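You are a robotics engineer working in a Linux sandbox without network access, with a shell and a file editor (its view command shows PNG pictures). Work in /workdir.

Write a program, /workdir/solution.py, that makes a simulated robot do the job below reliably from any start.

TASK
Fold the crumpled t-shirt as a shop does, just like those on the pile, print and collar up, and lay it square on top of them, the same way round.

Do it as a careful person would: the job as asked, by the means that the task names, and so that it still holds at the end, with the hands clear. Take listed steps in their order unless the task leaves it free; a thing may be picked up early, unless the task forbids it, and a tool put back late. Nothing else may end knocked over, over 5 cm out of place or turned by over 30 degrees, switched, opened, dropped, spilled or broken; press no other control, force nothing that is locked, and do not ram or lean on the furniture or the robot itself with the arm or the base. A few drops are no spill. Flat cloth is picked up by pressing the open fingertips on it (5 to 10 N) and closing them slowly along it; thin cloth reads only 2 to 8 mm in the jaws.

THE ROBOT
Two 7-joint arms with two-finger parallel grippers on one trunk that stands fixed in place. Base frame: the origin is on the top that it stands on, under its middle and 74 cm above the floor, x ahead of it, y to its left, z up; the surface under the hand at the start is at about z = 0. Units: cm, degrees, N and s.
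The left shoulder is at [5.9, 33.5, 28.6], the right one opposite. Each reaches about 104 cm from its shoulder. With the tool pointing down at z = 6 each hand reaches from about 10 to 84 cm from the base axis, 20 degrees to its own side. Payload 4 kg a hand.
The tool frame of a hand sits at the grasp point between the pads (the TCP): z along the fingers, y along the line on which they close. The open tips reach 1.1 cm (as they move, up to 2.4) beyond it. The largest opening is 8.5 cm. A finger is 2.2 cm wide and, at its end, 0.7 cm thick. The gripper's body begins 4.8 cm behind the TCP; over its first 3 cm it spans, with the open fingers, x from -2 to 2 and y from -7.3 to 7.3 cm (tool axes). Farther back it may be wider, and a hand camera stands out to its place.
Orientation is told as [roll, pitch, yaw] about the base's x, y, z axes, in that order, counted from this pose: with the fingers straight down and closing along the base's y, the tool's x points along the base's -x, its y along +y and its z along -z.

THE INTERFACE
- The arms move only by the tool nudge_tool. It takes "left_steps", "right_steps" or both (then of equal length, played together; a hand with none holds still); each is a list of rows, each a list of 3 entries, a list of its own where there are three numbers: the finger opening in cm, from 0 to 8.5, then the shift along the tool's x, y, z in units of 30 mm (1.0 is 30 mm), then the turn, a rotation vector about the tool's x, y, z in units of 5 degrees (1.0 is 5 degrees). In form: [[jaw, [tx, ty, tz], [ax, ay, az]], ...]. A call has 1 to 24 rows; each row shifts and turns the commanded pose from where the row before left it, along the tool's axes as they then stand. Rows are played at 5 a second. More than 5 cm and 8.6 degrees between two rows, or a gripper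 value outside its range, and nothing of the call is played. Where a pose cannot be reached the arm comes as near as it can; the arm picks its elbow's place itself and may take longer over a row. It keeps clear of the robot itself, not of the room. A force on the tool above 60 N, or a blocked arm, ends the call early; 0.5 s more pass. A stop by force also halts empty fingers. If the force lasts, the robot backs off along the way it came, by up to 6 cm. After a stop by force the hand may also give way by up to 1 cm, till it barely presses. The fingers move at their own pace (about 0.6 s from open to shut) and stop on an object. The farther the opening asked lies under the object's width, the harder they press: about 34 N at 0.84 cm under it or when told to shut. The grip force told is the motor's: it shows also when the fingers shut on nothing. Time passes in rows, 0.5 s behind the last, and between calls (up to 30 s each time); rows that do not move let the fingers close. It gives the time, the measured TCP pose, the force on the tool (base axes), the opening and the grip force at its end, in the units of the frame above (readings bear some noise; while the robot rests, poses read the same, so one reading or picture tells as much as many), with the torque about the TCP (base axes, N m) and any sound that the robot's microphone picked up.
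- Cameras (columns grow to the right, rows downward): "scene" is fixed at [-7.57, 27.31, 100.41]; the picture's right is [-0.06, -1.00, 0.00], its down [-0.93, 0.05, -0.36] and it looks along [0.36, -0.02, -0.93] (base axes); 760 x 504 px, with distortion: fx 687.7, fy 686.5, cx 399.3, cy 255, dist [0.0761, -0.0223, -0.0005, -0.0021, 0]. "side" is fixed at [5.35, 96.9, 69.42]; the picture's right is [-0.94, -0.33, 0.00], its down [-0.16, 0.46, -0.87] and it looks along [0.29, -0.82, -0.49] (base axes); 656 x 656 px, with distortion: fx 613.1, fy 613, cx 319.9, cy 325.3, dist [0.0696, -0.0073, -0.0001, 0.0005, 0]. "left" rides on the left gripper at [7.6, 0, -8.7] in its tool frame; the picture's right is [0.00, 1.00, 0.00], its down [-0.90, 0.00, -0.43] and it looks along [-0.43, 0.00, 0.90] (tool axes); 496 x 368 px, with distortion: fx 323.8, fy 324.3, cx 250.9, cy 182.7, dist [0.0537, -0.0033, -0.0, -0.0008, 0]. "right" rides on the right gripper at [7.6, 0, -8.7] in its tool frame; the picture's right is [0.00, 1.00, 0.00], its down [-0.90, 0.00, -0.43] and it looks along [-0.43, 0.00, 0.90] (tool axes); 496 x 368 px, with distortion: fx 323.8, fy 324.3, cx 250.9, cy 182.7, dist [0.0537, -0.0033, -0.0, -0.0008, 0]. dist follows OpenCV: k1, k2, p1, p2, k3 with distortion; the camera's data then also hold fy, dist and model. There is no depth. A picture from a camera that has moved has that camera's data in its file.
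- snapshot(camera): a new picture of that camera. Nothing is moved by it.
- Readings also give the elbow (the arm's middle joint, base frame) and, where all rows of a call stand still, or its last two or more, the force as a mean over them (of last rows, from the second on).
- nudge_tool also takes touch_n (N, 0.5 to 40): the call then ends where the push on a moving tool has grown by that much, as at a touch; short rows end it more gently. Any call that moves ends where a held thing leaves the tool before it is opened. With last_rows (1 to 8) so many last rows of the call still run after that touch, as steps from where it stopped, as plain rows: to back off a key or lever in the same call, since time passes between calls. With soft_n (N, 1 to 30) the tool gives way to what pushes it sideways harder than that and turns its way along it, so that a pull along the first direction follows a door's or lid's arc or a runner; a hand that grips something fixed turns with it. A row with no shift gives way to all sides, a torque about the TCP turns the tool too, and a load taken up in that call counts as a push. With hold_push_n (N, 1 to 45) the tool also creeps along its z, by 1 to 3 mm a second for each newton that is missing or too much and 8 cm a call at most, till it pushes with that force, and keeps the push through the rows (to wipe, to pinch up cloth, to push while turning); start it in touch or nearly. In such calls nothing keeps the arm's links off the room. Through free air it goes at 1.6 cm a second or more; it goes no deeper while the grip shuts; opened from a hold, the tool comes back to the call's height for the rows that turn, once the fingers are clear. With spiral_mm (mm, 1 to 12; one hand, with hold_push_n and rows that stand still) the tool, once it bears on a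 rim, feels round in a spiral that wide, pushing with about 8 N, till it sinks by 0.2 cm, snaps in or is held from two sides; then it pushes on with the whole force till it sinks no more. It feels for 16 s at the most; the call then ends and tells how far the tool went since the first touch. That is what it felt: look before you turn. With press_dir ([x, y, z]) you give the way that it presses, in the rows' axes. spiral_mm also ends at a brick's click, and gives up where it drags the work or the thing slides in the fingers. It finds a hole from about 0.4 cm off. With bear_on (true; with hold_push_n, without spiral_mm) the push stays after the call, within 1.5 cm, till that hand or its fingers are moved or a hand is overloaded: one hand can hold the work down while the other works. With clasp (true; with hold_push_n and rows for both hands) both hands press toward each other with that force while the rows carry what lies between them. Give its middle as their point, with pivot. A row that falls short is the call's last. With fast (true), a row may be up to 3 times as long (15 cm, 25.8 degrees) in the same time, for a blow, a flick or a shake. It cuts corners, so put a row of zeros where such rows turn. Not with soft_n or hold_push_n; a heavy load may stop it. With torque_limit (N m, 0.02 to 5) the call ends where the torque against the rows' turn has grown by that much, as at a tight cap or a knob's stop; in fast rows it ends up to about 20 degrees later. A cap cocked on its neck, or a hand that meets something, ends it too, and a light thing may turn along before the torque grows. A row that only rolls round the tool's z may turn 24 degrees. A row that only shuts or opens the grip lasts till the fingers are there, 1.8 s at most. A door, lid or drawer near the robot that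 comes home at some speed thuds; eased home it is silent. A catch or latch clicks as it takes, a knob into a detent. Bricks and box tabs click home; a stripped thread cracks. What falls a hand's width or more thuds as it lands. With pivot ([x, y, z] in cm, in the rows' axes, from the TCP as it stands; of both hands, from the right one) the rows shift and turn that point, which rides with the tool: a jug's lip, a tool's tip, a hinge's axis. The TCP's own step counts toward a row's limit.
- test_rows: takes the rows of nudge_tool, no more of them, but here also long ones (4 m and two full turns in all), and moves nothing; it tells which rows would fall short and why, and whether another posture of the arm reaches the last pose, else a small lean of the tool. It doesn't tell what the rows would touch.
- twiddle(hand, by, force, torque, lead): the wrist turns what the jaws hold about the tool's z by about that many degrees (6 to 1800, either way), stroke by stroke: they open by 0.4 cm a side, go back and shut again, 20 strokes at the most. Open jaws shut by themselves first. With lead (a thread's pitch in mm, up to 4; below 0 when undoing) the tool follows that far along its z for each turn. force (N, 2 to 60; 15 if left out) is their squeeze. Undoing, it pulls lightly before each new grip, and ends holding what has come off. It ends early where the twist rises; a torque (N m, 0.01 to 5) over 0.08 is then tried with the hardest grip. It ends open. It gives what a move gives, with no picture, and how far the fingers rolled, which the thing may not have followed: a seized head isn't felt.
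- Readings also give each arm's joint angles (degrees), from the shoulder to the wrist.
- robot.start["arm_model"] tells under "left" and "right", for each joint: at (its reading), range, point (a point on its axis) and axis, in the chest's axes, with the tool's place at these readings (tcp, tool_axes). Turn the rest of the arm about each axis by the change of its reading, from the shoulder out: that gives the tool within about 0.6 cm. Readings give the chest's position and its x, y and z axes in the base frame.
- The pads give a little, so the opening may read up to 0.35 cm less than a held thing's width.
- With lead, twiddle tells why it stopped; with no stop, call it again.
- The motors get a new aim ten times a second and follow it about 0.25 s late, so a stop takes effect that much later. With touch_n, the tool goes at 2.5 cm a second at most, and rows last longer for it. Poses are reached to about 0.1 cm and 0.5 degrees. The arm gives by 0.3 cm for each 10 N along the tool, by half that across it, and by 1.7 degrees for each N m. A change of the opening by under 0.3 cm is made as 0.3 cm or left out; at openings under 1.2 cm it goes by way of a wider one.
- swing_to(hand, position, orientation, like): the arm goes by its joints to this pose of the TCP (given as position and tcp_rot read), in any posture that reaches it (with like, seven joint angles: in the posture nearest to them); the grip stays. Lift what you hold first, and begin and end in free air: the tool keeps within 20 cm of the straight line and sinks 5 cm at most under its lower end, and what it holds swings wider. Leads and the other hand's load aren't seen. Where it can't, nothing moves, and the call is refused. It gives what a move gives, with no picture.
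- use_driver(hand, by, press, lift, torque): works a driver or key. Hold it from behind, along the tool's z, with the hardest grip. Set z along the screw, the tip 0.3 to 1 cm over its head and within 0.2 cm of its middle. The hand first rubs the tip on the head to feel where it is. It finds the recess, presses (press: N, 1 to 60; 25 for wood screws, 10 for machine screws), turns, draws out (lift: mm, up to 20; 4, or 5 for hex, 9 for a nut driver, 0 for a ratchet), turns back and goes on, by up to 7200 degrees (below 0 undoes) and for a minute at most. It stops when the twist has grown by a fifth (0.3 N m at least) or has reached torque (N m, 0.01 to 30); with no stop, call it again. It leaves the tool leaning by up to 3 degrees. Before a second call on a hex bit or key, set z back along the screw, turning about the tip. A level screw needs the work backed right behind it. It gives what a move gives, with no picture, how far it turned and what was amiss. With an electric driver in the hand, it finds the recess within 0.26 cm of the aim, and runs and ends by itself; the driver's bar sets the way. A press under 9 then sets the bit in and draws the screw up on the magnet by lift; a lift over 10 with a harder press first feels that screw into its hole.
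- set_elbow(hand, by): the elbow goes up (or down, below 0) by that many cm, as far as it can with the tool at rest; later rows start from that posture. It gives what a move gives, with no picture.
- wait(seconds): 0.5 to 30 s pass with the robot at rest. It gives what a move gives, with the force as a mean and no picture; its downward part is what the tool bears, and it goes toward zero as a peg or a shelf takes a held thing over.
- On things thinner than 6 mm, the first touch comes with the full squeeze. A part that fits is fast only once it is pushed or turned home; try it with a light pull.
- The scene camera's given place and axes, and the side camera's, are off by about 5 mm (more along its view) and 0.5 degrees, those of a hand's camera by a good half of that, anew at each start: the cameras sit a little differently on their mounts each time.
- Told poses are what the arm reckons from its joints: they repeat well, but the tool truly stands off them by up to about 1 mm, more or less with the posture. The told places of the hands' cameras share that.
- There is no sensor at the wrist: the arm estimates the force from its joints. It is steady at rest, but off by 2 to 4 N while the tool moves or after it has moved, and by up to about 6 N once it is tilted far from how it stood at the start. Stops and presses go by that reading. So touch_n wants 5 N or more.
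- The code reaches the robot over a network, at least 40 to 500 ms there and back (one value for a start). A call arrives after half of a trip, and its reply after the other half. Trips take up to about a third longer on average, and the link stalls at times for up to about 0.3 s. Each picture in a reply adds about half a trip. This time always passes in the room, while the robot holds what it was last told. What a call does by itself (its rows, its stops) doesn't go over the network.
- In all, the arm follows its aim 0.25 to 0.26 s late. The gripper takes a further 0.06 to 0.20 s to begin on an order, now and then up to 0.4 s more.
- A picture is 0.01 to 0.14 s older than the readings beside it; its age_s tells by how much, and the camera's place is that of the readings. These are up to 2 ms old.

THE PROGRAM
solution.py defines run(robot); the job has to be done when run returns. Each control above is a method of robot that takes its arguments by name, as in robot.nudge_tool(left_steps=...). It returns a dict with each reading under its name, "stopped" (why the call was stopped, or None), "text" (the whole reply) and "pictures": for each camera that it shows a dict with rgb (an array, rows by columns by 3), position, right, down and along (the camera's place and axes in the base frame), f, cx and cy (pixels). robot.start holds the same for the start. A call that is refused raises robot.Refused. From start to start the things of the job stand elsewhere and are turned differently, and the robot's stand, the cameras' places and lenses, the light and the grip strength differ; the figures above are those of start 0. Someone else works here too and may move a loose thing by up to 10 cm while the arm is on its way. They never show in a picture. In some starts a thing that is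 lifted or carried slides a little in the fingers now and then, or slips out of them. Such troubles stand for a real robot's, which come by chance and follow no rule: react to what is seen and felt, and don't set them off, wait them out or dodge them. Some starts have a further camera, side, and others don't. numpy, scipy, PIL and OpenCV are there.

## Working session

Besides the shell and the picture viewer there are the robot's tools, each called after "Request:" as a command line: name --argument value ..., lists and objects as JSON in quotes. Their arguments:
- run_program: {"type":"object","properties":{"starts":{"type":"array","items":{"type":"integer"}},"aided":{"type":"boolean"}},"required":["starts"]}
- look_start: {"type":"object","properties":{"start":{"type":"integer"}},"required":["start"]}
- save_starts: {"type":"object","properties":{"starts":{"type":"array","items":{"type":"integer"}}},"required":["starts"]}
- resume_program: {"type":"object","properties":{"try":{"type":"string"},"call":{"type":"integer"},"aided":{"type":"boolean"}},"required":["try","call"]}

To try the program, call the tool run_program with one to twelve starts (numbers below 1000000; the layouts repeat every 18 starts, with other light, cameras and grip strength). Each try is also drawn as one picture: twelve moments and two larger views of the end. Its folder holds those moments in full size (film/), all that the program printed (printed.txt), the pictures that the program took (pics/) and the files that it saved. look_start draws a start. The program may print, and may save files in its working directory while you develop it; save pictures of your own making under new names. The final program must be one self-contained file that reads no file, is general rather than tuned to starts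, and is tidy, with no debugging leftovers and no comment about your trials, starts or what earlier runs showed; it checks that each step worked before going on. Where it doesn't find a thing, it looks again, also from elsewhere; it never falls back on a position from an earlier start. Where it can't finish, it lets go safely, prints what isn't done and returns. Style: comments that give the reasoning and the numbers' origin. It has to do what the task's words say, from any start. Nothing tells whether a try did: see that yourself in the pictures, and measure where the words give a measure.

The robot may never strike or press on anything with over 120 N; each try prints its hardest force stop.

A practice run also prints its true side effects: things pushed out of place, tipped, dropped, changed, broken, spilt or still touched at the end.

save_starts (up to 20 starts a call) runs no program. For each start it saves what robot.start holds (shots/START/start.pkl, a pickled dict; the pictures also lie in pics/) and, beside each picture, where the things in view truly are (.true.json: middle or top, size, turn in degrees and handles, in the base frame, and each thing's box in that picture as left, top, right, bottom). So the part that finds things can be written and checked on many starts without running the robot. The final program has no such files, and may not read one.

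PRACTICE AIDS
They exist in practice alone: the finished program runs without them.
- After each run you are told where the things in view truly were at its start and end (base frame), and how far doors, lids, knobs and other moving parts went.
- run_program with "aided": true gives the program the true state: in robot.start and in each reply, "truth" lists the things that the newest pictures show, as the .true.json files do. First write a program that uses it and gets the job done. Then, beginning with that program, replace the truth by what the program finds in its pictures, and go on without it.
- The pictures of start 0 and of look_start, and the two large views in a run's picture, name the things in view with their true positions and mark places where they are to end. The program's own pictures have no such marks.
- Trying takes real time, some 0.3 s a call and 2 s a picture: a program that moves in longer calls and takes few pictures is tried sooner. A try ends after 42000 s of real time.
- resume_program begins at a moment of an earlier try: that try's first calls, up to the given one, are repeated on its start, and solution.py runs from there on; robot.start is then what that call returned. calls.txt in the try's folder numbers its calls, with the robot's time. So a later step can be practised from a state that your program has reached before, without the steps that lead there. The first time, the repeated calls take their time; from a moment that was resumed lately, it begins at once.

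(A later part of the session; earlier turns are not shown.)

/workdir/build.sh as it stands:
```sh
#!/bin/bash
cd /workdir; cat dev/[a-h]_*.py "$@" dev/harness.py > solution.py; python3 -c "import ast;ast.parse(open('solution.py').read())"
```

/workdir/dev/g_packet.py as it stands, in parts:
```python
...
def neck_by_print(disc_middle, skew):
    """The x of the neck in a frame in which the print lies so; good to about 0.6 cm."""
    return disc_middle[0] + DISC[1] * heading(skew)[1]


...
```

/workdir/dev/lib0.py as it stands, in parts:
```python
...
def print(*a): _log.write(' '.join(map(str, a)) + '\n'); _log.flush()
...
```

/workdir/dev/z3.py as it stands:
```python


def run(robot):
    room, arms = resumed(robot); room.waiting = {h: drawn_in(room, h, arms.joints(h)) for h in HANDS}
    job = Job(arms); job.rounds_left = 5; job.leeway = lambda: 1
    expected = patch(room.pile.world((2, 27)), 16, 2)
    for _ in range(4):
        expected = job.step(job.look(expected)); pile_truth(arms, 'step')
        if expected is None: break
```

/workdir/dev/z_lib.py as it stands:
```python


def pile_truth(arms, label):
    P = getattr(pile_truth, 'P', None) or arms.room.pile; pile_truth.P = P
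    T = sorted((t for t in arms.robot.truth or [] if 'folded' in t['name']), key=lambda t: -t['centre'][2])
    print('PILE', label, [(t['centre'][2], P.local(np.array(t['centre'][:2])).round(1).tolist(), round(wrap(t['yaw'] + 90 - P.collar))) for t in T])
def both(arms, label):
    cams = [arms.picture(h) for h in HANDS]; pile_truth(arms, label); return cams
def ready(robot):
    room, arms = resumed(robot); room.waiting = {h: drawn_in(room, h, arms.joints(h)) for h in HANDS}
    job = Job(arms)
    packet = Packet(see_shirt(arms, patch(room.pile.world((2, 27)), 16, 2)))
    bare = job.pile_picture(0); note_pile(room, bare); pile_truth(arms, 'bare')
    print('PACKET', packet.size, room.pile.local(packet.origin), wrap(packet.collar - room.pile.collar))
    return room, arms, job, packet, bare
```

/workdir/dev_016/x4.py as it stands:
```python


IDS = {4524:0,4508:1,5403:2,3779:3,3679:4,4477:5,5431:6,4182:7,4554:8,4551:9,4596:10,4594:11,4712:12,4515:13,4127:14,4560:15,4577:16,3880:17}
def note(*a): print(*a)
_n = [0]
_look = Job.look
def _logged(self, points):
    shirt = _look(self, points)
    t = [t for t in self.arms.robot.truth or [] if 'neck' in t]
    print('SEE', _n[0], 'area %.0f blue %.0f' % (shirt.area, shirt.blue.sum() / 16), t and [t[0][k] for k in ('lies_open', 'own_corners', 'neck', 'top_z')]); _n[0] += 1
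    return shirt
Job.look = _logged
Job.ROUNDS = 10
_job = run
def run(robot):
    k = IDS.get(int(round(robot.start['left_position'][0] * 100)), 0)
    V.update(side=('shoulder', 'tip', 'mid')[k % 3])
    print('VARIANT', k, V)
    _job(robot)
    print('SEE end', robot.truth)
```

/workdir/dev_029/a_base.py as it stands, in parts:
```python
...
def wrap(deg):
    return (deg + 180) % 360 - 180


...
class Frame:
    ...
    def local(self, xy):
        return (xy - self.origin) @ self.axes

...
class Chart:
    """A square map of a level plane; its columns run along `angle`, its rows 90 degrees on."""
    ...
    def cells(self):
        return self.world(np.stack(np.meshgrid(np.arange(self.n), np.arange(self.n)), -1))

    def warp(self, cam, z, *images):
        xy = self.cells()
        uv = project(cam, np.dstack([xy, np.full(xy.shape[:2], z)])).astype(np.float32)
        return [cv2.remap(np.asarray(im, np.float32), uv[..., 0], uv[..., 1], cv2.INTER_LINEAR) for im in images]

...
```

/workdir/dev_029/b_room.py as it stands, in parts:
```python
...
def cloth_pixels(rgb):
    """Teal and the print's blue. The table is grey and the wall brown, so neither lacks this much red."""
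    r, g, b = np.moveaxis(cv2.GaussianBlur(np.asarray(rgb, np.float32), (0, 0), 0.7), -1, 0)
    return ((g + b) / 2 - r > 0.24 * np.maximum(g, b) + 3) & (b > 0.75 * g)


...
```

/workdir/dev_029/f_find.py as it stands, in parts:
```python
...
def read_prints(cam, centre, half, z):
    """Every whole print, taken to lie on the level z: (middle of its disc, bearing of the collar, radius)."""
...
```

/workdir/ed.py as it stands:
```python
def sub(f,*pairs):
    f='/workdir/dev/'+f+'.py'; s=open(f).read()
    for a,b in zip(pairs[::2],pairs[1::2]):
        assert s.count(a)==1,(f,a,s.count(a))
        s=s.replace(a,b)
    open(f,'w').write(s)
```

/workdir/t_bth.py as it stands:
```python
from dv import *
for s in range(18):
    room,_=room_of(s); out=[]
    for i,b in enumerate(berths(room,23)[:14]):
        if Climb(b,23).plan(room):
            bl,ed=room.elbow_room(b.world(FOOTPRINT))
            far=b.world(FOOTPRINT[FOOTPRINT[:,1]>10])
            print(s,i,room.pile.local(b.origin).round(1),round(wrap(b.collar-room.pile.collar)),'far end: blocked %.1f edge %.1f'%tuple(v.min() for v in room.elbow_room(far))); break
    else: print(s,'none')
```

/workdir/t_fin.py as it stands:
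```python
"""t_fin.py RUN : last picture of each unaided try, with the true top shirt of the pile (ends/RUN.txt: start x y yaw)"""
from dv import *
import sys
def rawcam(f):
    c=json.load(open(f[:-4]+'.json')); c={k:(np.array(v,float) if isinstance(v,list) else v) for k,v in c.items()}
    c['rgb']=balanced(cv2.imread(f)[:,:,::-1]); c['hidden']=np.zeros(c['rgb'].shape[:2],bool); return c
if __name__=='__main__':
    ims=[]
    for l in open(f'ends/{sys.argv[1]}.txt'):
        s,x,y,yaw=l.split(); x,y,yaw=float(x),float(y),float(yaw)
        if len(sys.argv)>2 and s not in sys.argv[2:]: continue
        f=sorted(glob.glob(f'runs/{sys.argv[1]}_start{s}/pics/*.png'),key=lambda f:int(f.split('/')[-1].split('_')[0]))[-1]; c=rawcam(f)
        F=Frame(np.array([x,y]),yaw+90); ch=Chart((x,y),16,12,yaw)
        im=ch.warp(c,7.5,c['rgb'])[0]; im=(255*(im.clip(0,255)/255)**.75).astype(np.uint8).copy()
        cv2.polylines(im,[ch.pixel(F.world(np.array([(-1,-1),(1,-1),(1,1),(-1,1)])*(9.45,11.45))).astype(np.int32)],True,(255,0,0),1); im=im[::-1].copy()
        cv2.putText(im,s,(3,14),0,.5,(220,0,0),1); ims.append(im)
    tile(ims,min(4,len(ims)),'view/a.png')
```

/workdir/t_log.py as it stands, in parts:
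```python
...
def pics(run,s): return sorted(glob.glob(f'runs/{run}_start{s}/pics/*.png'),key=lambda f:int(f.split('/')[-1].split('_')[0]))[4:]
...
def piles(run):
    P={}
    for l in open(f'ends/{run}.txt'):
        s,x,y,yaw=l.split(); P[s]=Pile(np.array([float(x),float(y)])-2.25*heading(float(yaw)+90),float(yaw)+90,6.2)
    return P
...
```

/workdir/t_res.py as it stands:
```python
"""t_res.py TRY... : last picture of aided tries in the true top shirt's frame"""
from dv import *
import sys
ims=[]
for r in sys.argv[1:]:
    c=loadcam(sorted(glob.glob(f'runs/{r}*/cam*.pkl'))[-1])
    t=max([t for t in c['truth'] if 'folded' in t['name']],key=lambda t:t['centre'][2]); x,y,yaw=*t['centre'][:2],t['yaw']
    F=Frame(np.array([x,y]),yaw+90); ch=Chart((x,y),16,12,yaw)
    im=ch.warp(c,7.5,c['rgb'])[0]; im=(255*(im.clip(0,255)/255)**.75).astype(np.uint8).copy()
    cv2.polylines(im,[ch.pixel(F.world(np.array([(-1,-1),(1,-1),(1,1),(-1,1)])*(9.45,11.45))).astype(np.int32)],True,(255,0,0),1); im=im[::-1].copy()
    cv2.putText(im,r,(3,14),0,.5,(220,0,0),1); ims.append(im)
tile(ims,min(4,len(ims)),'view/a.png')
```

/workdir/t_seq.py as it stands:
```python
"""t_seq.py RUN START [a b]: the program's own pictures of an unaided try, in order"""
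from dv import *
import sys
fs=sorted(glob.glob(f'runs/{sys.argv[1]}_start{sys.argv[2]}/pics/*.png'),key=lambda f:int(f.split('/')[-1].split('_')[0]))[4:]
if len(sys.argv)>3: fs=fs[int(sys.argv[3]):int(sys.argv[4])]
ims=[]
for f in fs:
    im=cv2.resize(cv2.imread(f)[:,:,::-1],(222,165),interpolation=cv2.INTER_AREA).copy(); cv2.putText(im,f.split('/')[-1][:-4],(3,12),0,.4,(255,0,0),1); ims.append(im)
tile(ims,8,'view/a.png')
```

```bash
cd /workdir; python3 - <<'E'
from ed import sub
sub('g_packet','''    # The body itself spreads''','''    if body[0, 1] - edges[0, 1] > leeway:  # seen from above, the fold hides the first 1.7 cm of such a shirt
        return 'a shirt of the pile has slid out from under it'
    # The body itself spreads''')
E
ls runs/029_start122/pics/*.png | wc -l; python3 t_seq.py 029 122 56 128
```

```text
140
```

View /workdir/view/a.png

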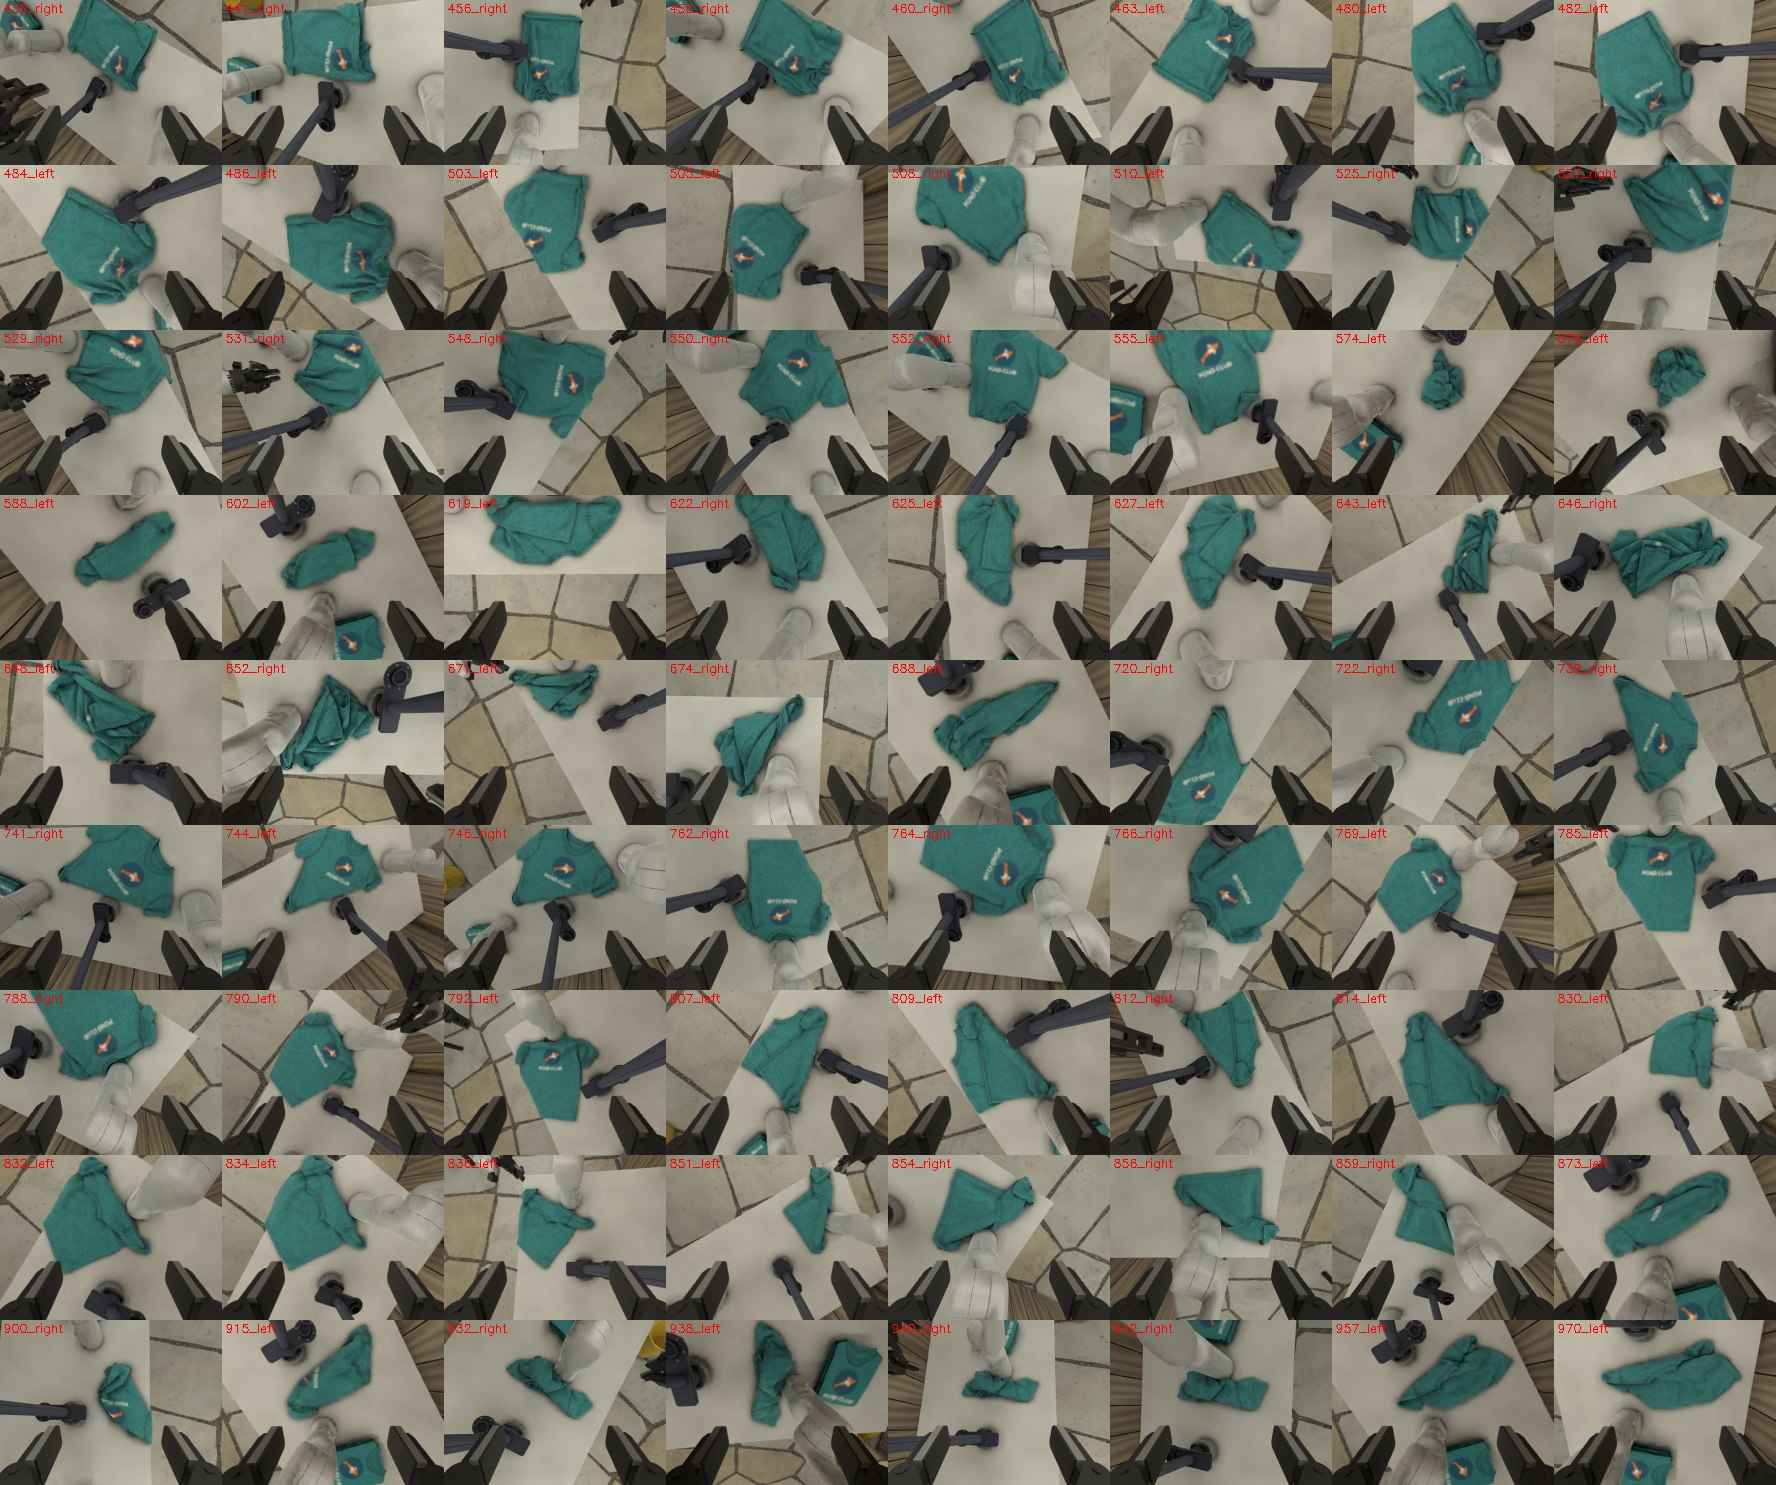

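```bash
cd /workdir; ./build.sh dev/r_state.py dev/z_lib.py dev/z3.py
```

```text
(no output)
```

Request:
resume_program --try "029_start127" --call 205 --aided true

```text
start 127: the program ran to its end; ended at 740 s after 28 calls; force stops 0; side effects: none; picture: runs/036_start127/film.png
truly, at the start (base frame, cm): teal t-shirt middle [24.6, -16.5, 2.6], its own corners (two of the hem, then the upper outer ends) [[26.2, -15.4, 0.1], [19.6, -14.8, 0.1], [15.3, -14.5, 0.5], [34.5, -15.4, 0.1]], the middle of its top edge [15.2, -9.8, 0.1], 24% lying open; folded teal t-shirt middle [35.6, -44.8, 5.2], turned -79.0 degrees; folded teal t-shirt middle [35.1, -44.7, 3.1], turned -77.0 degrees; folded teal t-shirt middle [35.8, -45.2, 1.0], turned -80.0 degrees
truly, at the end (base frame, cm): teal t-shirt middle [34.6, -44.6, 7.4], its own corners (two of the hem, then the upper outer ends) [[41.3, -39.0, 6.5], [43.7, -47.9, 7.1], [40.2, -42.7, 6.7], [40.5, -40.1, 6.8]], the middle of its top edge [47.0, -42.8, 6.4], 32% lying open; folded teal t-shirt middle [35.6, -44.8, 5.2], turned -79.0 degrees; folded teal t-shirt middle [35.1, -44.7, 3.1], turned -77.0 degrees; folded teal t-shirt middle [35.8, -45.2, 1.0], turned -80.0 degrees
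```

```bash
cd /workdir; cut -c1-200 runs/036_start127/log.txt | grep -v "snapshot\|truth\|^   " | tail -32; python3 t_res.py 033 035 036
```

```text
PACKET [18.2 23.1] jut 0.5 fill 0.95 [-0.5 -1. ] neck -0.7 skew -1.1 None [18.1, 18.1, 18.4, 18.5, 17.6] [ 3.5 26.6] -8
SLIDE right 2 [ 0.  0. 33.] 2 [[62.0, -43.0, 3.0]]
PILE step [(5.2, [0.0, 0.0], 0), (3.1, [-0.2, -0.5], 2), (1.0, [0.4, 0.1], -1)]
PACKET [18.3 23.3] jut 0.7 fill 0.94 [-0.7 -1. ] neck -0.5 skew -0.6 None [18.0, 18.0, 18.6, 18.9, 17.5] [ 2.1 27.1] -3
CLIMB ['left', 'right'] strain 5.5 slack 1.1 [[[-4.0, 32.0], [-9.0, 27.0]], [[-0.0, 0.0], [-9.0, 0.0]]]
ON PILE [ 0.1 -0.9] turn -3.0 off 1.9 [20.8 23.8] 1.5
FAULT None
PILE step [(5.2, [0.0, 0.0], 0), (3.1, [-0.2, -0.5], 2), (1.0, [0.4, 0.1], -1)]
```

View /workdir/view/a.png

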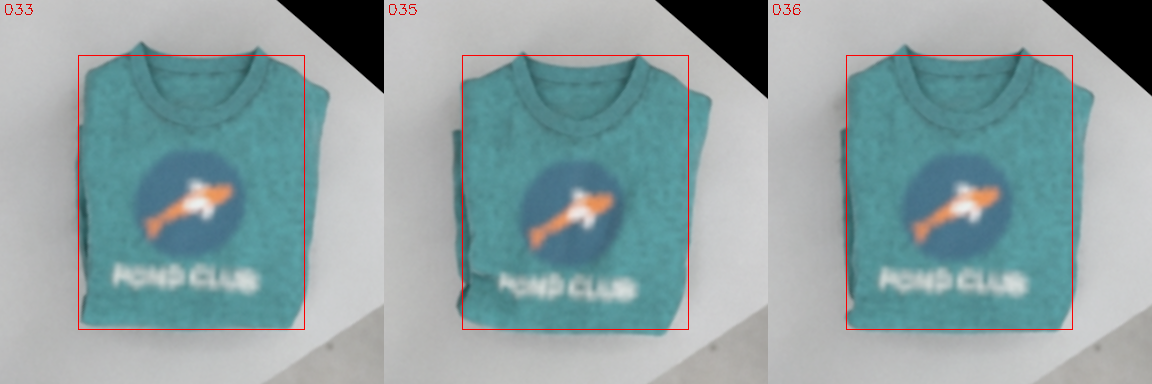

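```bash
cd /workdir; python3 - <<'E'
from ed import sub
sub('f_find','ends about 2 degrees anticlockwise','ends about a degree anticlockwise','collar - 2)','collar - 1)')
E
./build.sh dev/x4.py; (OMP_NUM_THREADS=1 timeout 500 python3 dry.py 3 2>&1 | tail -4) & (mkdir -p /tmp/d2; OMP_NUM_THREADS=1 timeout 500 python3 t_bth.py | cut -c1-30 | tr '\n' ';'); wait; echo; grep -v "^   " log.txt | tail -8 | cut -c1-200; ./final.sh; rm -rf dev_037; cp -r dev dev_037; diff <(cat dev_029/[a-h]_*.py) <(cat dev/[a-h]_*.py); python3 -m pyflakes solution.py 2>&1 | head
```

```text
TUCK ['left', 'right'] strain 1.7 slack 0.9
SLIDE right 13 [  0.   0. 106.] 13 [[42.0, -1.0, -104.0], [47.0, -9.0, -51.0], [50.0, -15.0, -3.0], [51.0, -22.0, 33.0]]
CLIMB ['left', 'right'] strain 7.6 slack 0.8 [[[-2.0, 8.0], [18.0, 27.0]], [[12.0, -11.0], [0.0, -9.0]]]
== 3 18 s
0 0 [ 0.9 27. ] -1 far end: bl;1 0 [ 0.9 27. ] -1 far end: bl;2 0 [ 0.9 27. ] -1 far end: bl;3 0 [ 0.9 27. ] -1 far end: bl;4 0 [ 0.9 27. ] -1 far end: bl;5 0 [ 6.9 26.9] -1 far end: bl;6 0 [-2.1 27.1] -1 far end: bl;7 0 [ 0.9 27. ] -1 far end: bl;8 0 [-2.1 27.1] -1 far end: bl;9 0 [-2.1 27.1] -1 far end: bl;10 0 [ 0.9 27. ] -1 far end: b;11 0 [ 0.9 27. ] -1 far end: b;12 0 [ 0.9 27. ] -1 far end: b;13 0 [ 0.9 27. ] -1 far end: b;14 none;15 1 [-2.1 27.1] -1 far end: b;16 0 [ 0.9 27. ] -1 far end: b;17 0 [ 0.9 27. ] -1 far end: b;
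2043 lines; longest 128
902,903c902,903
<         # A shirt drawn on to the pile ends about 2 degrees anticlockwise of its way, so the way is turned against that.
<         self.aim = Frame(self.world((0.4, 0)), collar - 2)
---
>         # A shirt drawn on to the pile ends about a degree anticlockwise of its way, so the way is turned against that.
>         self.aim = Frame(self.world((0.4, 0)), collar - 1)
1568,1569c1568,1569
<     LIFT = [(0, .8), (-.5, 4), (-.5, 8), (1, 12)]  # ahead and up
<     OVER = [(10, 9), (4, 11), (-2, 12.5), (-5.5, 9.5)]  # along the pile and above it
---
>     LIFT = [(0, .8), (-.5, 4), (-.5, 8), (1, 13)]  # ahead and up
>     OVER = [(10, 11), (4.5, 13.3), (-1.5, 13.8), (-5.5, 10)]  # along the pile and above it
1572c1572
<     DOWN = [(4, 5.8), (3.2, 3.8), (2.9, 3.1)]
---
>     DOWN = [(4, 5.8), (3.1, 3.8), (2.8, 3)]
1597a1598,1605
>     def draw(self, arms):
>         """At 5 cm a second once the cloth meets the pile: drawn briskly, it takes the top shirt along."""
>         for first, end, stride in ((1, 4, 2), (4, 7, 1), (7, None, 1)):
>             arms.must_play(self.carry.paths(first, end), stride=stride)
>             if holding(arms, self.carry.hands) != self.carry.hands:
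>                 return False
>         return True
> 
1616,1618c1624,1629
< def in_berth(pile, frame):
<     x, y = pile.aim.local(frame.origin)
<     return abs(x) < 11 and 23 < y < 31 and abs(wrap(frame.collar - pile.aim.collar)) < 22
---
> def in_berth(pile, packet, slides):
>     """Whether it lies straight at the pile's collar side, with room for the jaws between them. A slide may leave
>     it askew; after several, it is taken as it lies, since the wall may be in its way."""
>     x, y = pile.aim.local(packet.origin)
>     gap = pile.local(packet.world([(s * 6.6, Climb.INSET - packet.size[1] / 2) for s in SIDES]))[:, 1].min() - pile.size[1] / 2
>     return abs(x) < 11 and y < 31 and gap > 5 - 0.4 * slides and abs(wrap(packet.collar - pile.aim.collar)) < 2 + 4 * slides
1658a1670,1671
>     if body[0, 1] - edges[0, 1] > leeway:  # seen from above, the fold hides the first 1.7 cm of such a shirt
>         return 'a shirt of the pile has slid out from under it'
2005c2018,2019
<         bare = self.pile_picture(0) if in_berth(room.pile, packet) else None
---
>         slides = self.steps[-4:].count('slide')
>         bare = self.pile_picture(0) if in_berth(room.pile, packet, slides) else None
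2010c2024
<             if bare and in_berth(room.pile, packet) and climb.plan(room, tries=8) \
---
>             if bare and in_berth(room.pile, packet, slides) and climb.plan(room, tries=8) \
2015a2030
>                     self.steps.append('slide')
2029,2030c2044
<         arms.must_play(carry.paths(1), stride=3)
<         if holding(arms, carry.hands) != carry.hands:
---
>         if not climb.draw(arms):
python3.13: No module named pyflakesgrep: log.txt: No such file or directory
```

Request:
run_program --starts '[132,133,134,135,136,137,138,139,140,141,142,143]'

```text
start 132: the program ran to its end; ended at 398 s after 124 calls; force stops 0; side effects: none; picture: runs/037_start132/film.png
truly, at the start (base frame, cm): teal t-shirt middle [20.4, -7.0, 2.6], its own corners (two of the hem, then the upper outer ends) [[21.8, -8.2, 0.1], [20.7, -1.6, 0.1], [20.0, 2.5, 0.5], [23.8, -16.2, 0.1]], the middle of its top edge [24.5, 3.8, 0.1], 24% lying open; folded teal t-shirt middle [27.6, -33.4, 5.2], turned -70.0 degrees; folded teal t-shirt middle [27.5, -33.6, 3.1], turned -69.0 degrees; folded teal t-shirt middle [28.3, -33.7, 1.0], turned -72.0 degrees
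truly, at the end (base frame, cm): teal t-shirt middle [25.4, -33.7, 7.6], its own corners (two of the hem, then the upper outer ends) [[30.5, -29.5, 6.7], [32.9, -34.8, 7.3], [25.9, -31.9, 7.7], [29.7, -29.6, 7.0]], the middle of its top edge [37.9, -28.6, 6.4], 29% lying open; folded teal t-shirt middle [27.6, -33.4, 5.2], turned -70.0 degrees; folded teal t-shirt middle [27.5, -33.6, 3.1], turned -69.0 degrees; folded teal t-shirt middle [28.3, -33.7, 1.0], turned -72.0 degrees

start 133: the program ran to its end; ended at 696 s after 200 calls; force stops 0; side effects: none; picture: runs/037_start133/film.png
truly, at the start (base frame, cm): teal t-shirt middle [20.5, 18.7, 2.6], its own corners (two of the hem, then the upper outer ends) [[21.9, 17.4, 0.1], [21.1, 24.0, 0.1], [20.5, 28.2, 0.5], [23.6, 9.4, 0.1]], the middle of its top edge [25.1, 29.3, 0.1], 24% lying open; folded teal t-shirt middle [27.6, -14.1, 5.2], turned -124.0 degrees; folded teal t-shirt middle [27.3, -13.6, 3.1], turned -122.0 degrees; folded teal t-shirt middle [27.5, -14.4, 1.0], turned -125.0 degrees
truly, at the end (base frame, cm): teal t-shirt middle [26.7, -13.6, 7.4], its own corners (two of the hem, then the upper outer ends) [[37.6, -14.0, 6.8], [29.4, -24.2, 7.0], [31.4, -15.2, 6.8], [30.3, -17.4, 7.8]], the middle of its top edge [36.3, -19.5, 6.4], 31% lying open; folded teal t-shirt middle [27.6, -14.1, 5.2], turned -124.0 degrees; folded teal t-shirt middle [27.3, -13.6, 3.1], turned -122.0 degrees; folded teal t-shirt middle [27.4, -14.4, 1.0], turned -125.0 degrees

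start 134: the program ran to its end; ended at 1909 s after 635 calls; force stops 0; side effects: none; picture: runs/037_start134/film.png
truly, at the start (base frame, cm): teal t-shirt middle [20.0, -15.1, 2.6], its own corners (two of the hem, then the upper outer ends) [[21.9, -14.6, 0.1], [15.8, -11.8, 0.1], [12.0, -10.1, 0.5], [29.6, -17.3, 0.1]], the middle of its top edge [13.5, -5.6, 0.1], 24% lying open; folded teal t-shirt middle [40.9, -27.6, 5.2], turned -15.0 degrees; folded teal t-shirt middle [41.1, -28.1, 3.1], turned -14.0 degrees; folded teal t-shirt middle [41.9, -27.7, 1.0], turned -17.0 degrees
truly, at the end (base frame, cm): teal t-shirt middle [41.0, -28.8, 7.6], its own corners (two of the hem, then the upper outer ends) [[38.0, -22.4, 6.6], [49.7, -23.9, 6.5], [43.2, -24.5, 6.9], [40.8, -23.2, 6.8]], the middle of its top edge [45.2, -16.0, 5.6], 33% lying open; folded teal t-shirt middle [41.1, -27.8, 5.2], turned -16.0 degrees; folded teal t-shirt middle [41.2, -28.2, 3.1], turned -14.0 degrees; folded teal t-shirt middle [41.9, -27.7, 1.0], turned -17.0 degrees

start 135: the program ran to its end; ended at 384 s after 121 calls; force stops 0; side effects: none; picture: runs/037_start135/film.png
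truly, at the start (base frame, cm): teal t-shirt middle [20.5, -14.9, 2.6], its own corners (two of the hem, then the upper outer ends) [[22.4, -15.3, 0.1], [18.2, -10.1, 0.1], [15.5, -6.8, 0.5], [28.1, -21.2, 0.1]], the middle of its top edge [18.9, -3.5, 0.1], 24% lying open; folded teal t-shirt middle [27.3, -41.9, 5.2], turned -76.0 degrees; folded teal t-shirt middle [27.2, -41.6, 3.1], turned -75.0 degrees; folded teal t-shirt middle [28.0, -41.8, 1.0], turned -78.0 degrees
truly, at the end (base frame, cm): teal t-shirt middle [25.8, -42.3, 7.4], its own corners (two of the hem, then the upper outer ends) [[33.0, -35.9, 7.1], [35.2, -42.8, 7.4], [29.1, -36.2, 7.2], [28.7, -42.5, 7.1]], the middle of its top edge [37.6, -39.8, 6.4], 29% lying open; folded teal t-shirt middle [27.2, -41.9, 5.2], turned -77.0 degrees; folded teal t-shirt middle [27.2, -41.6, 3.1], turned -75.0 degrees; folded teal t-shirt middle [28.0, -41.8, 1.0], turned -78.0 degrees

start 136: the program ran to its end; ended at 371 s after 123 calls; force stops 0; side effects: none; picture: runs/037_start136/film.png
truly, at the start (base frame, cm): teal t-shirt middle [18.5, -18.8, 2.6], its own corners (two of the hem, then the upper outer ends) [[20.4, -18.8, 0.1], [15.2, -14.6, 0.1], [11.8, -12.0, 0.5], [27.3, -23.3, 0.1]], the middle of its top edge [14.4, -8.1, 0.1], 24% lying open; folded teal t-shirt middle [36.2, -43.2, 5.2], turned -26.0 degrees; folded teal t-shirt middle [36.2, -43.3, 3.1], turned -25.0 degrees; folded teal t-shirt middle [36.9, -42.8, 1.0], turned -28.0 degrees
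truly, at the end (base frame, cm): teal t-shirt middle [35.5, -44.5, 7.6], its own corners (two of the hem, then the upper outer ends) [[35.0, -35.8, 7.1], [42.9, -40.6, 7.3], [41.4, -43.7, 9.1], [36.0, -39.4, 6.8]], the middle of its top edge [41.5, -33.9, 6.5], 29% lying open; folded teal t-shirt middle [36.2, -43.2, 5.2], turned -26.0 degrees; folded teal t-shirt middle [36.2, -43.3, 3.1], turned -25.0 degrees; folded teal t-shirt middle [36.9, -42.8, 1.0], turned -28.0 degrees

start 137: the program ran to its end; ended at 409 s after 135 calls; force stops 0; side effects: none; picture: runs/037_start137/film.png
truly, at the start (base frame, cm): teal t-shirt middle [22.5, -19.8, 2.6], its own corners (two of the hem, then the upper outer ends) [[23.8, -18.5, 0.1], [17.2, -19.3, 0.1], [13.0, -20.0, 0.5], [31.8, -16.6, 0.1]], the middle of its top edge [11.9, -15.4, 0.1], 24% lying open; folded teal t-shirt middle [51.9, -43.3, 5.2], turned -22.0 degrees; folded teal t-shirt middle [52.1, -43.7, 3.1], turned -21.0 degrees; folded teal t-shirt middle [52.7, -43.1, 1.0], turned -24.0 degrees
truly, at the end (base frame, cm): teal t-shirt middle [51.0, -44.6, 7.5], its own corners (two of the hem, then the upper outer ends) [[51.5, -35.7, 7.0], [59.5, -37.5, 6.8], [50.8, -39.6, 8.1], [53.8, -43.4, 7.2]], the middle of its top edge [54.7, -33.9, 6.4], 27% lying open; folded teal t-shirt middle [51.9, -43.3, 5.2], turned -22.0 degrees; folded teal t-shirt middle [52.7, -43.1, 1.0], turned -24.0 degrees

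start 138: the program ran to its end; ended at 442 s after 145 calls; force stops 0; side effects: none; picture: runs/037_start138/film.png
truly, at the start (base frame, cm): teal t-shirt middle [23.5, -4.0, 2.6], its own corners (two of the hem, then the upper outer ends) [[25.4, -4.4, 0.1], [21.2, 0.8, 0.1], [18.6, 4.1, 0.5], [31.1, -10.4, 0.1]], the middle of its top edge [21.9, 7.4, 0.1], 24% lying open; folded teal t-shirt middle [26.2, -38.7, 5.2], turned -81.0 degrees; folded teal t-shirt middle [26.2, -38.2, 3.1], turned -80.0 degrees; folded teal t-shirt middle [26.9, -38.7, 1.0], turned -83.0 degrees
truly, at the end (base frame, cm): teal t-shirt middle [24.7, -38.5, 7.5], its own corners (two of the hem, then the upper outer ends) [[33.1, -31.3, 6.8], [34.2, -41.9, 7.2], [27.7, -33.2, 7.3], [27.9, -40.4, 7.4]], the middle of its top edge [36.2, -36.1, 6.4], 28% lying open; folded teal t-shirt middle [26.2, -38.7, 5.2], turned -81.0 degrees; folded teal t-shirt middle [26.2, -38.2, 3.1], turned -80.0 degrees; folded teal t-shirt middle [26.9, -38.7, 1.0], turned -83.0 degrees

start 139: the program ran to its end; ended at 1250 s after 407 calls; force stops 0; side effects: none; picture: runs/037_start139/film.png
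truly, at the start (base frame, cm): teal t-shirt middle [23.8, -21.1, 2.6], its own corners (two of the hem, then the upper outer ends) [[25.1, -19.7, 0.1], [18.5, -20.8, 0.1], [14.3, -21.6, 0.5], [33.0, -17.6, 0.1]], the middle of its top edge [13.1, -17.0, 0.1], 24% lying open; folded teal t-shirt middle [38.2, -44.5, 5.2], turned -34.0 degrees; folded teal t-shirt middle [37.8, -44.2, 3.1], turned -33.0 degrees; folded teal t-shirt middle [38.7, -43.9, 1.0], turned -36.0 degrees
truly, at the end (base frame, cm): teal t-shirt middle [37.8, -45.5, 7.6], its own corners (two of the hem, then the upper outer ends) [[38.9, -36.5, 6.8], [47.0, -41.7, 7.1], [42.1, -40.9, 6.8], [38.2, -45.0, 8.1]], the middle of its top edge [44.3, -35.1, 6.4], 30% lying open; folded teal t-shirt middle [38.2, -44.5, 5.2], turned -34.0 degrees; folded teal t-shirt middle [37.8, -44.2, 3.1], turned -33.0 degrees; folded teal t-shirt middle [38.7, -43.9, 1.0], turned -36.0 degrees

start 140: the program ran to its end; ended at 1512 s after 534 calls; force stops 0; side effects: club tee on the floor; picture: runs/037_start140/film.png
truly, at the start (base frame, cm): teal t-shirt middle [11.9, 15.0, 2.6], its own corners (two of the hem, then the upper outer ends) [[10.0, 15.4, 0.1], [14.2, 10.2, 0.1], [16.8, 6.9, 0.5], [4.3, 21.4, 0.1]], the middle of its top edge [13.5, 3.6, 0.1], 24% lying open
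truly, at the end (base frame, cm): teal t-shirt middle [38.0, 0.5, -71.8], its own corners (two of the hem, then the upper outer ends) [[34.8, 4.3, -73.8], [44.4, -1.9, -73.8], [30.3, 8.6, -73.9], [47.2, -1.4, -73.5]], the middle of its top edge [37.5, 11.9, -72.0], 24% lying open
Not done: the shirt is not yet spread out, folded or on the pile (the shirt was not found).

start 141: the program ran to its end; ended at 565 s after 169 calls; force stops 0; side effects: none; picture: runs/037_start141/film.png
truly, at the start (base frame, cm): teal t-shirt middle [22.7, -21.2, 2.6], its own corners (two of the hem, then the upper outer ends) [[24.6, -21.5, 0.1], [20.1, -16.6, 0.1], [17.2, -13.5, 0.5], [30.7, -27.0, 0.1]], the middle of its top edge [20.3, -10.0, 0.1], 24% lying open; folded teal t-shirt middle [15.6, -59.5, 5.2], turned -108.0 degrees; folded teal t-shirt middle [15.3, -59.7, 3.1], turned -107.0 degrees; folded teal t-shirt middle [15.7, -60.2, 1.0], turned -110.0 degrees
truly, at the end (base frame, cm): teal t-shirt middle [14.5, -58.9, 7.5], its own corners (two of the hem, then the upper outer ends) [[22.0, -57.3, 7.1], [21.8, -67.3, 7.0], [18.5, -58.8, 7.8], [20.2, -55.4, 7.1]], the middle of its top edge [25.7, -63.5, 6.4], 30% lying open; folded teal t-shirt middle [15.6, -59.5, 5.2], turned -108.0 degrees; folded teal t-shirt middle [15.3, -59.7, 3.1], turned -107.0 degrees; folded teal t-shirt middle [15.7, -60.2, 1.0], turned -110.0 degrees

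start 142: the program ran to its end; ended at 862 s after 303 calls; force stops 0; side effects: none; picture: runs/037_start142/film.png
truly, at the start (base frame, cm): teal t-shirt middle [10.3, -16.1, 2.6], its own corners (two of the hem, then the upper outer ends) [[12.2, -15.8, 0.1], [6.5, -12.4, 0.1], [2.8, -10.3, 0.5], [19.6, -19.3, 0.1]], the middle of its top edge [4.8, -6.0, 0.1], 24% lying open; folded teal t-shirt middle [38.2, -35.4, 5.2], turned -12.0 degrees; folded teal t-shirt middle [38.4, -35.9, 3.1], turned -11.0 degrees; folded teal t-shirt middle [39.1, -35.4, 1.0], turned -14.0 degrees
truly, at the end (base frame, cm): teal t-shirt middle [37.2, -36.3, 7.3], its own corners (two of the hem, then the upper outer ends) [[33.5, -28.3, 6.7], [45.8, -29.5, 6.9], [35.8, -29.0, 6.6], [41.2, -30.6, 7.6]], the middle of its top edge [36.8, -24.1, 6.1], 32% lying open; folded teal t-shirt middle [37.8, -35.9, 5.2], turned -5.0 degrees; folded teal t-shirt middle [38.4, -35.9, 3.1], turned -11.0 degrees; folded teal t-shirt middle [39.1, -35.4, 1.0], turned -14.0 degrees

start 143: the program ran to its end; ended at 915 s after 295 calls; force stops 0; side effects: none; picture: runs/037_start143/film.png
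truly, at the start (base frame, cm): teal t-shirt middle [15.7, 9.0, 2.6], its own corners (two of the hem, then the upper outer ends) [[17.4, 8.0, 0.1], [15.0, 14.3, 0.1], [13.5, 18.2, 0.5], [21.0, 0.6, 0.1]], the middle of its top edge [17.6, 20.3, 0.1], 24% lying open; folded teal t-shirt middle [25.5, -15.4, 5.2], turned -65.0 degrees; folded teal t-shirt middle [25.4, -15.9, 3.1], turned -64.0 degrees; folded teal t-shirt middle [26.2, -16.1, 1.0], turned -67.0 degrees
truly, at the end (base frame, cm): teal t-shirt middle [24.2, -16.3, 7.6], its own corners (two of the hem, then the upper outer ends) [[29.5, -6.6, 6.6], [34.7, -22.1, 6.0], [27.2, -8.7, 7.7], [27.8, -17.9, 7.7]], the middle of its top edge [35.7, -11.7, 6.4], 30% lying open; folded teal t-shirt middle [25.5, -15.4, 5.2], turned -65.0 degrees; folded teal t-shirt middle [25.4, -15.9, 3.1], turned -64.0 degrees; folded teal t-shirt middle [26.2, -16.1, 1.0], turned -67.0 degrees
```

```bash
cd /workdir; cat > ends/037.txt <<E
132 27.6 -33.4 -70
133 27.6 -14.1 -124
134 41.1 -27.8 -16
135 27.2 -41.9 -77
136 36.2 -43.2 -26
137 51.9 -43.3 -22
138 26.2 -38.7 -81
139 38.2 -44.5 -34
140 0.9 52.1 74
141 15.6 -59.5 -108
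142 37.8 -35.9 -5
143 25.5 -15.4 -65
E
python3 t_fin.py 037; cat runs/037_start1*/printed.txt
```

```text
Not done: the shirt is not yet spread out, folded or on the pile (the shirt was not found).
```

View /workdir/view/a.png

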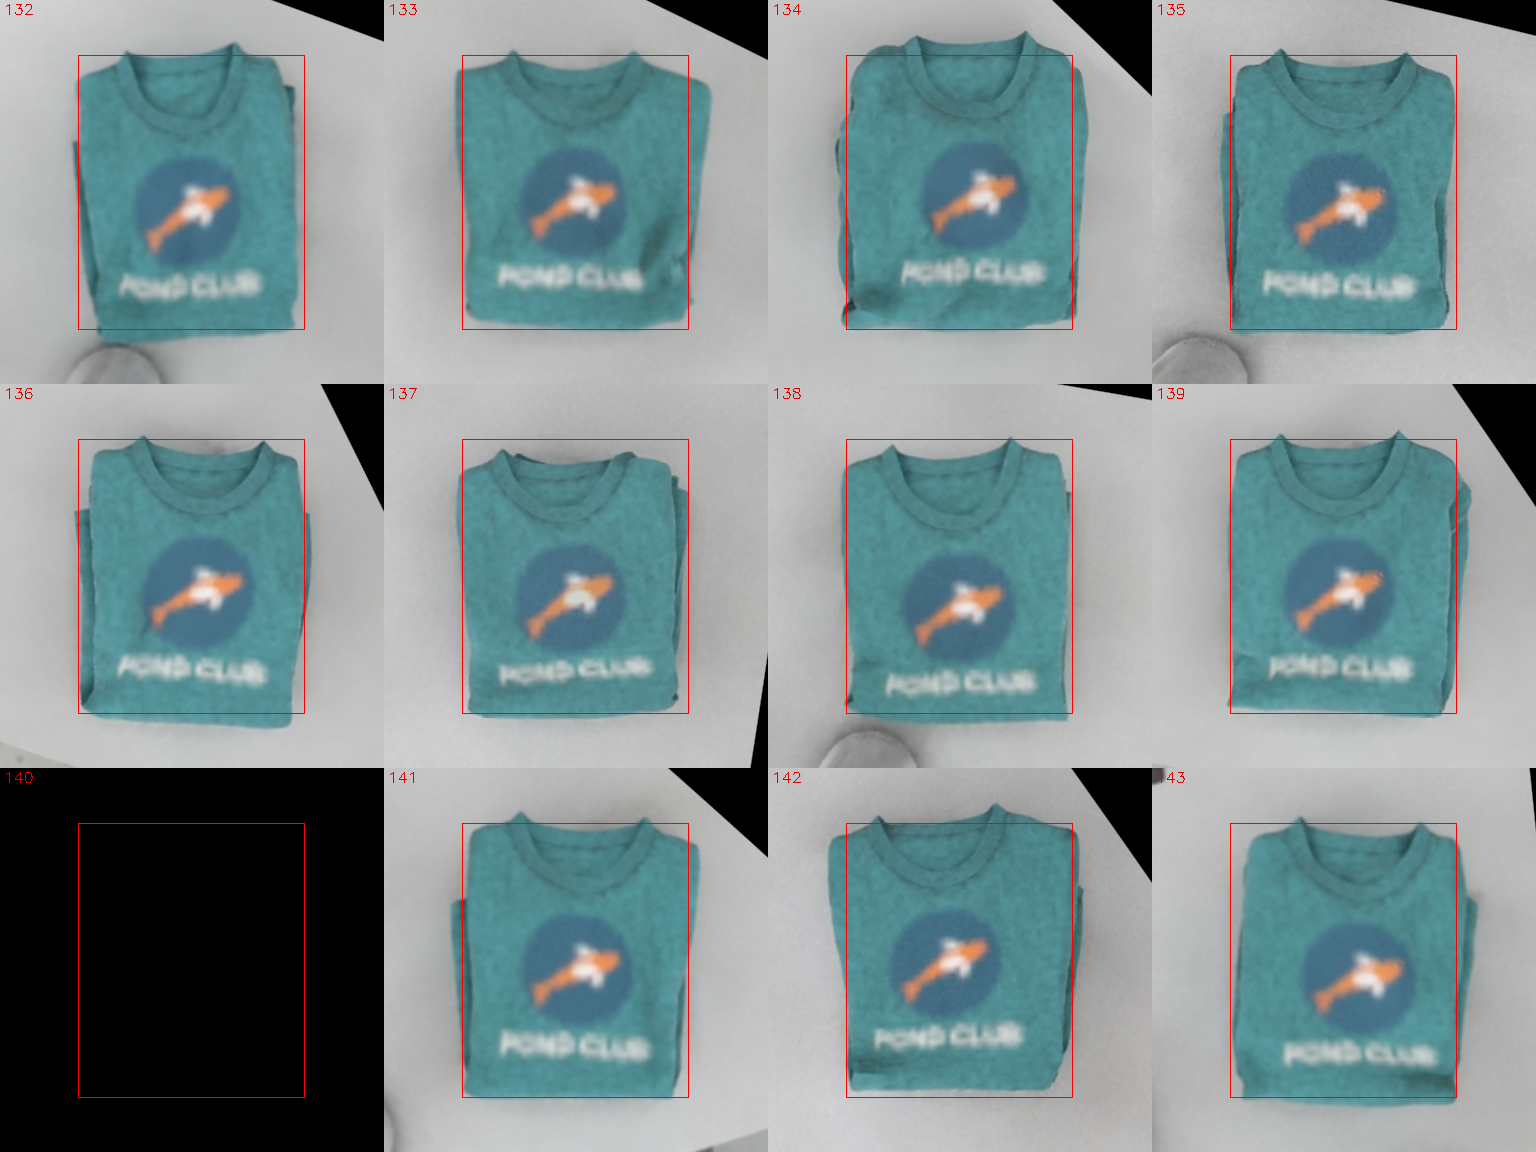

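```bash
cd /workdir; cat > t_meas.py <<'E'
"""t_meas.py RUN: end silhouette against the true top shirt"""
from t_log import *
run=sys.argv[1]
for s,pile in piles(run).items():
    c=rawcam(pics(run,s)[-1]); P=read_prints(c,pile.centre,12,8.2)
    if not P: print(s,'no print'); continue
    ch=Chart(pile.centre,20,10,pile.collar-90); m=ndimage.binary_fill_holes(ch.warp(c,7.5,cloth_pixels(c['rgb']))[0]>.5)
    L=ndimage.label(m)[0]; m=L==L[ch.n//2,ch.n//2]; xy=pile.local(ch.cells()[m])
    lo,hi=xy.min(0),xy.max(0); half=pile.size/2
    ys=np.arange(-9,8.1,.5); side=[np.array([(k*xy[abs(xy[:,1]-y)<.3,0]).max() for y in ys]) for k in (-1,1)]
    d=pile.local(P[0][0]); t=wrap(P[0][1]-pile.collar)
    print(s,'beyond L %.1f R %.1f fold %.1f collar %.1f'%(-lo[0]-half[0],hi[0]-half[0],-lo[1]-half[1],hi[1]-half[1]),'size-pile',(hi-lo-pile.size).round(1),
      'out of own side %.1f %.1f'%(-lo[0]-np.median(side[0]),hi[0]-np.median(side[1])),'turn %.0f neck x %.1f'%(t,neck_by_print(d,t)))
E
python3 t_meas.py 037; ls runs/037_start140/pics/*.png | wc -l; python3 t_seq.py 037 140 0 64
```

```text
132 beyond L 0.4 R -0.6 fold 1.2 collar 0.8 size-pile [-0.2  2. ] out of own side 0.5 0.2 turn 0 neck x -0.4
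133 beyond L 0.5 R 1.8 fold 0.0 collar 0.1 size-pile [2.3 0.1] out of own side 0.7 1.1 turn -2 neck x 0.3
134 beyond L 0.8 R 1.2 fold 0.1 collar 1.8 size-pile [2.  1.9] out of own side 0.3 0.5 turn 1 neck x 1.0
135 beyond L 0.8 R -0.2 fold 0.3 collar 0.3 size-pile [0.6 0.6] out of own side 0.3 0.6 turn -2 neck x 0.3
136 beyond L 0.3 R 0.4 fold 1.2 collar 0.0 size-pile [0.7 1.2] out of own side 0.5 0.4 turn -5 neck x 1.6
137 beyond L 0.5 R -0.1 fold 0.4 collar -1.1 size-pile [ 0.4 -0.7] out of own side 0.5 0.6 turn 4 neck x -1.3
138 beyond L 0.4 R -0.3 fold 0.9 collar -0.1 size-pile [0.1 0.8] out of own side 0.3 0.3 turn 1 neck x -0.2
139 beyond L 0.2 R 1.1 fold 0.3 collar 0.5 size-pile [1.3 0.8] out of own side 0.2 0.7 turn -1 neck x -0.2
140 no print
141 beyond L 0.8 R 0.8 fold 0.1 collar 0.7 size-pile [1.6 0.8] out of own side 0.4 1.0 turn -2 neck x 0.5
142 beyond L 1.5 R 0.7 fold -0.6 collar 1.4 size-pile [2.2 0.8] out of own side 1.1 0.4 turn 1 neck x -1.4
143 beyond L -0.2 R 1.6 fold 0.8 collar 0.2 size-pile [1.4 1. ] out of own side 0.3 0.9 turn -3 neck x 1.9
145
```

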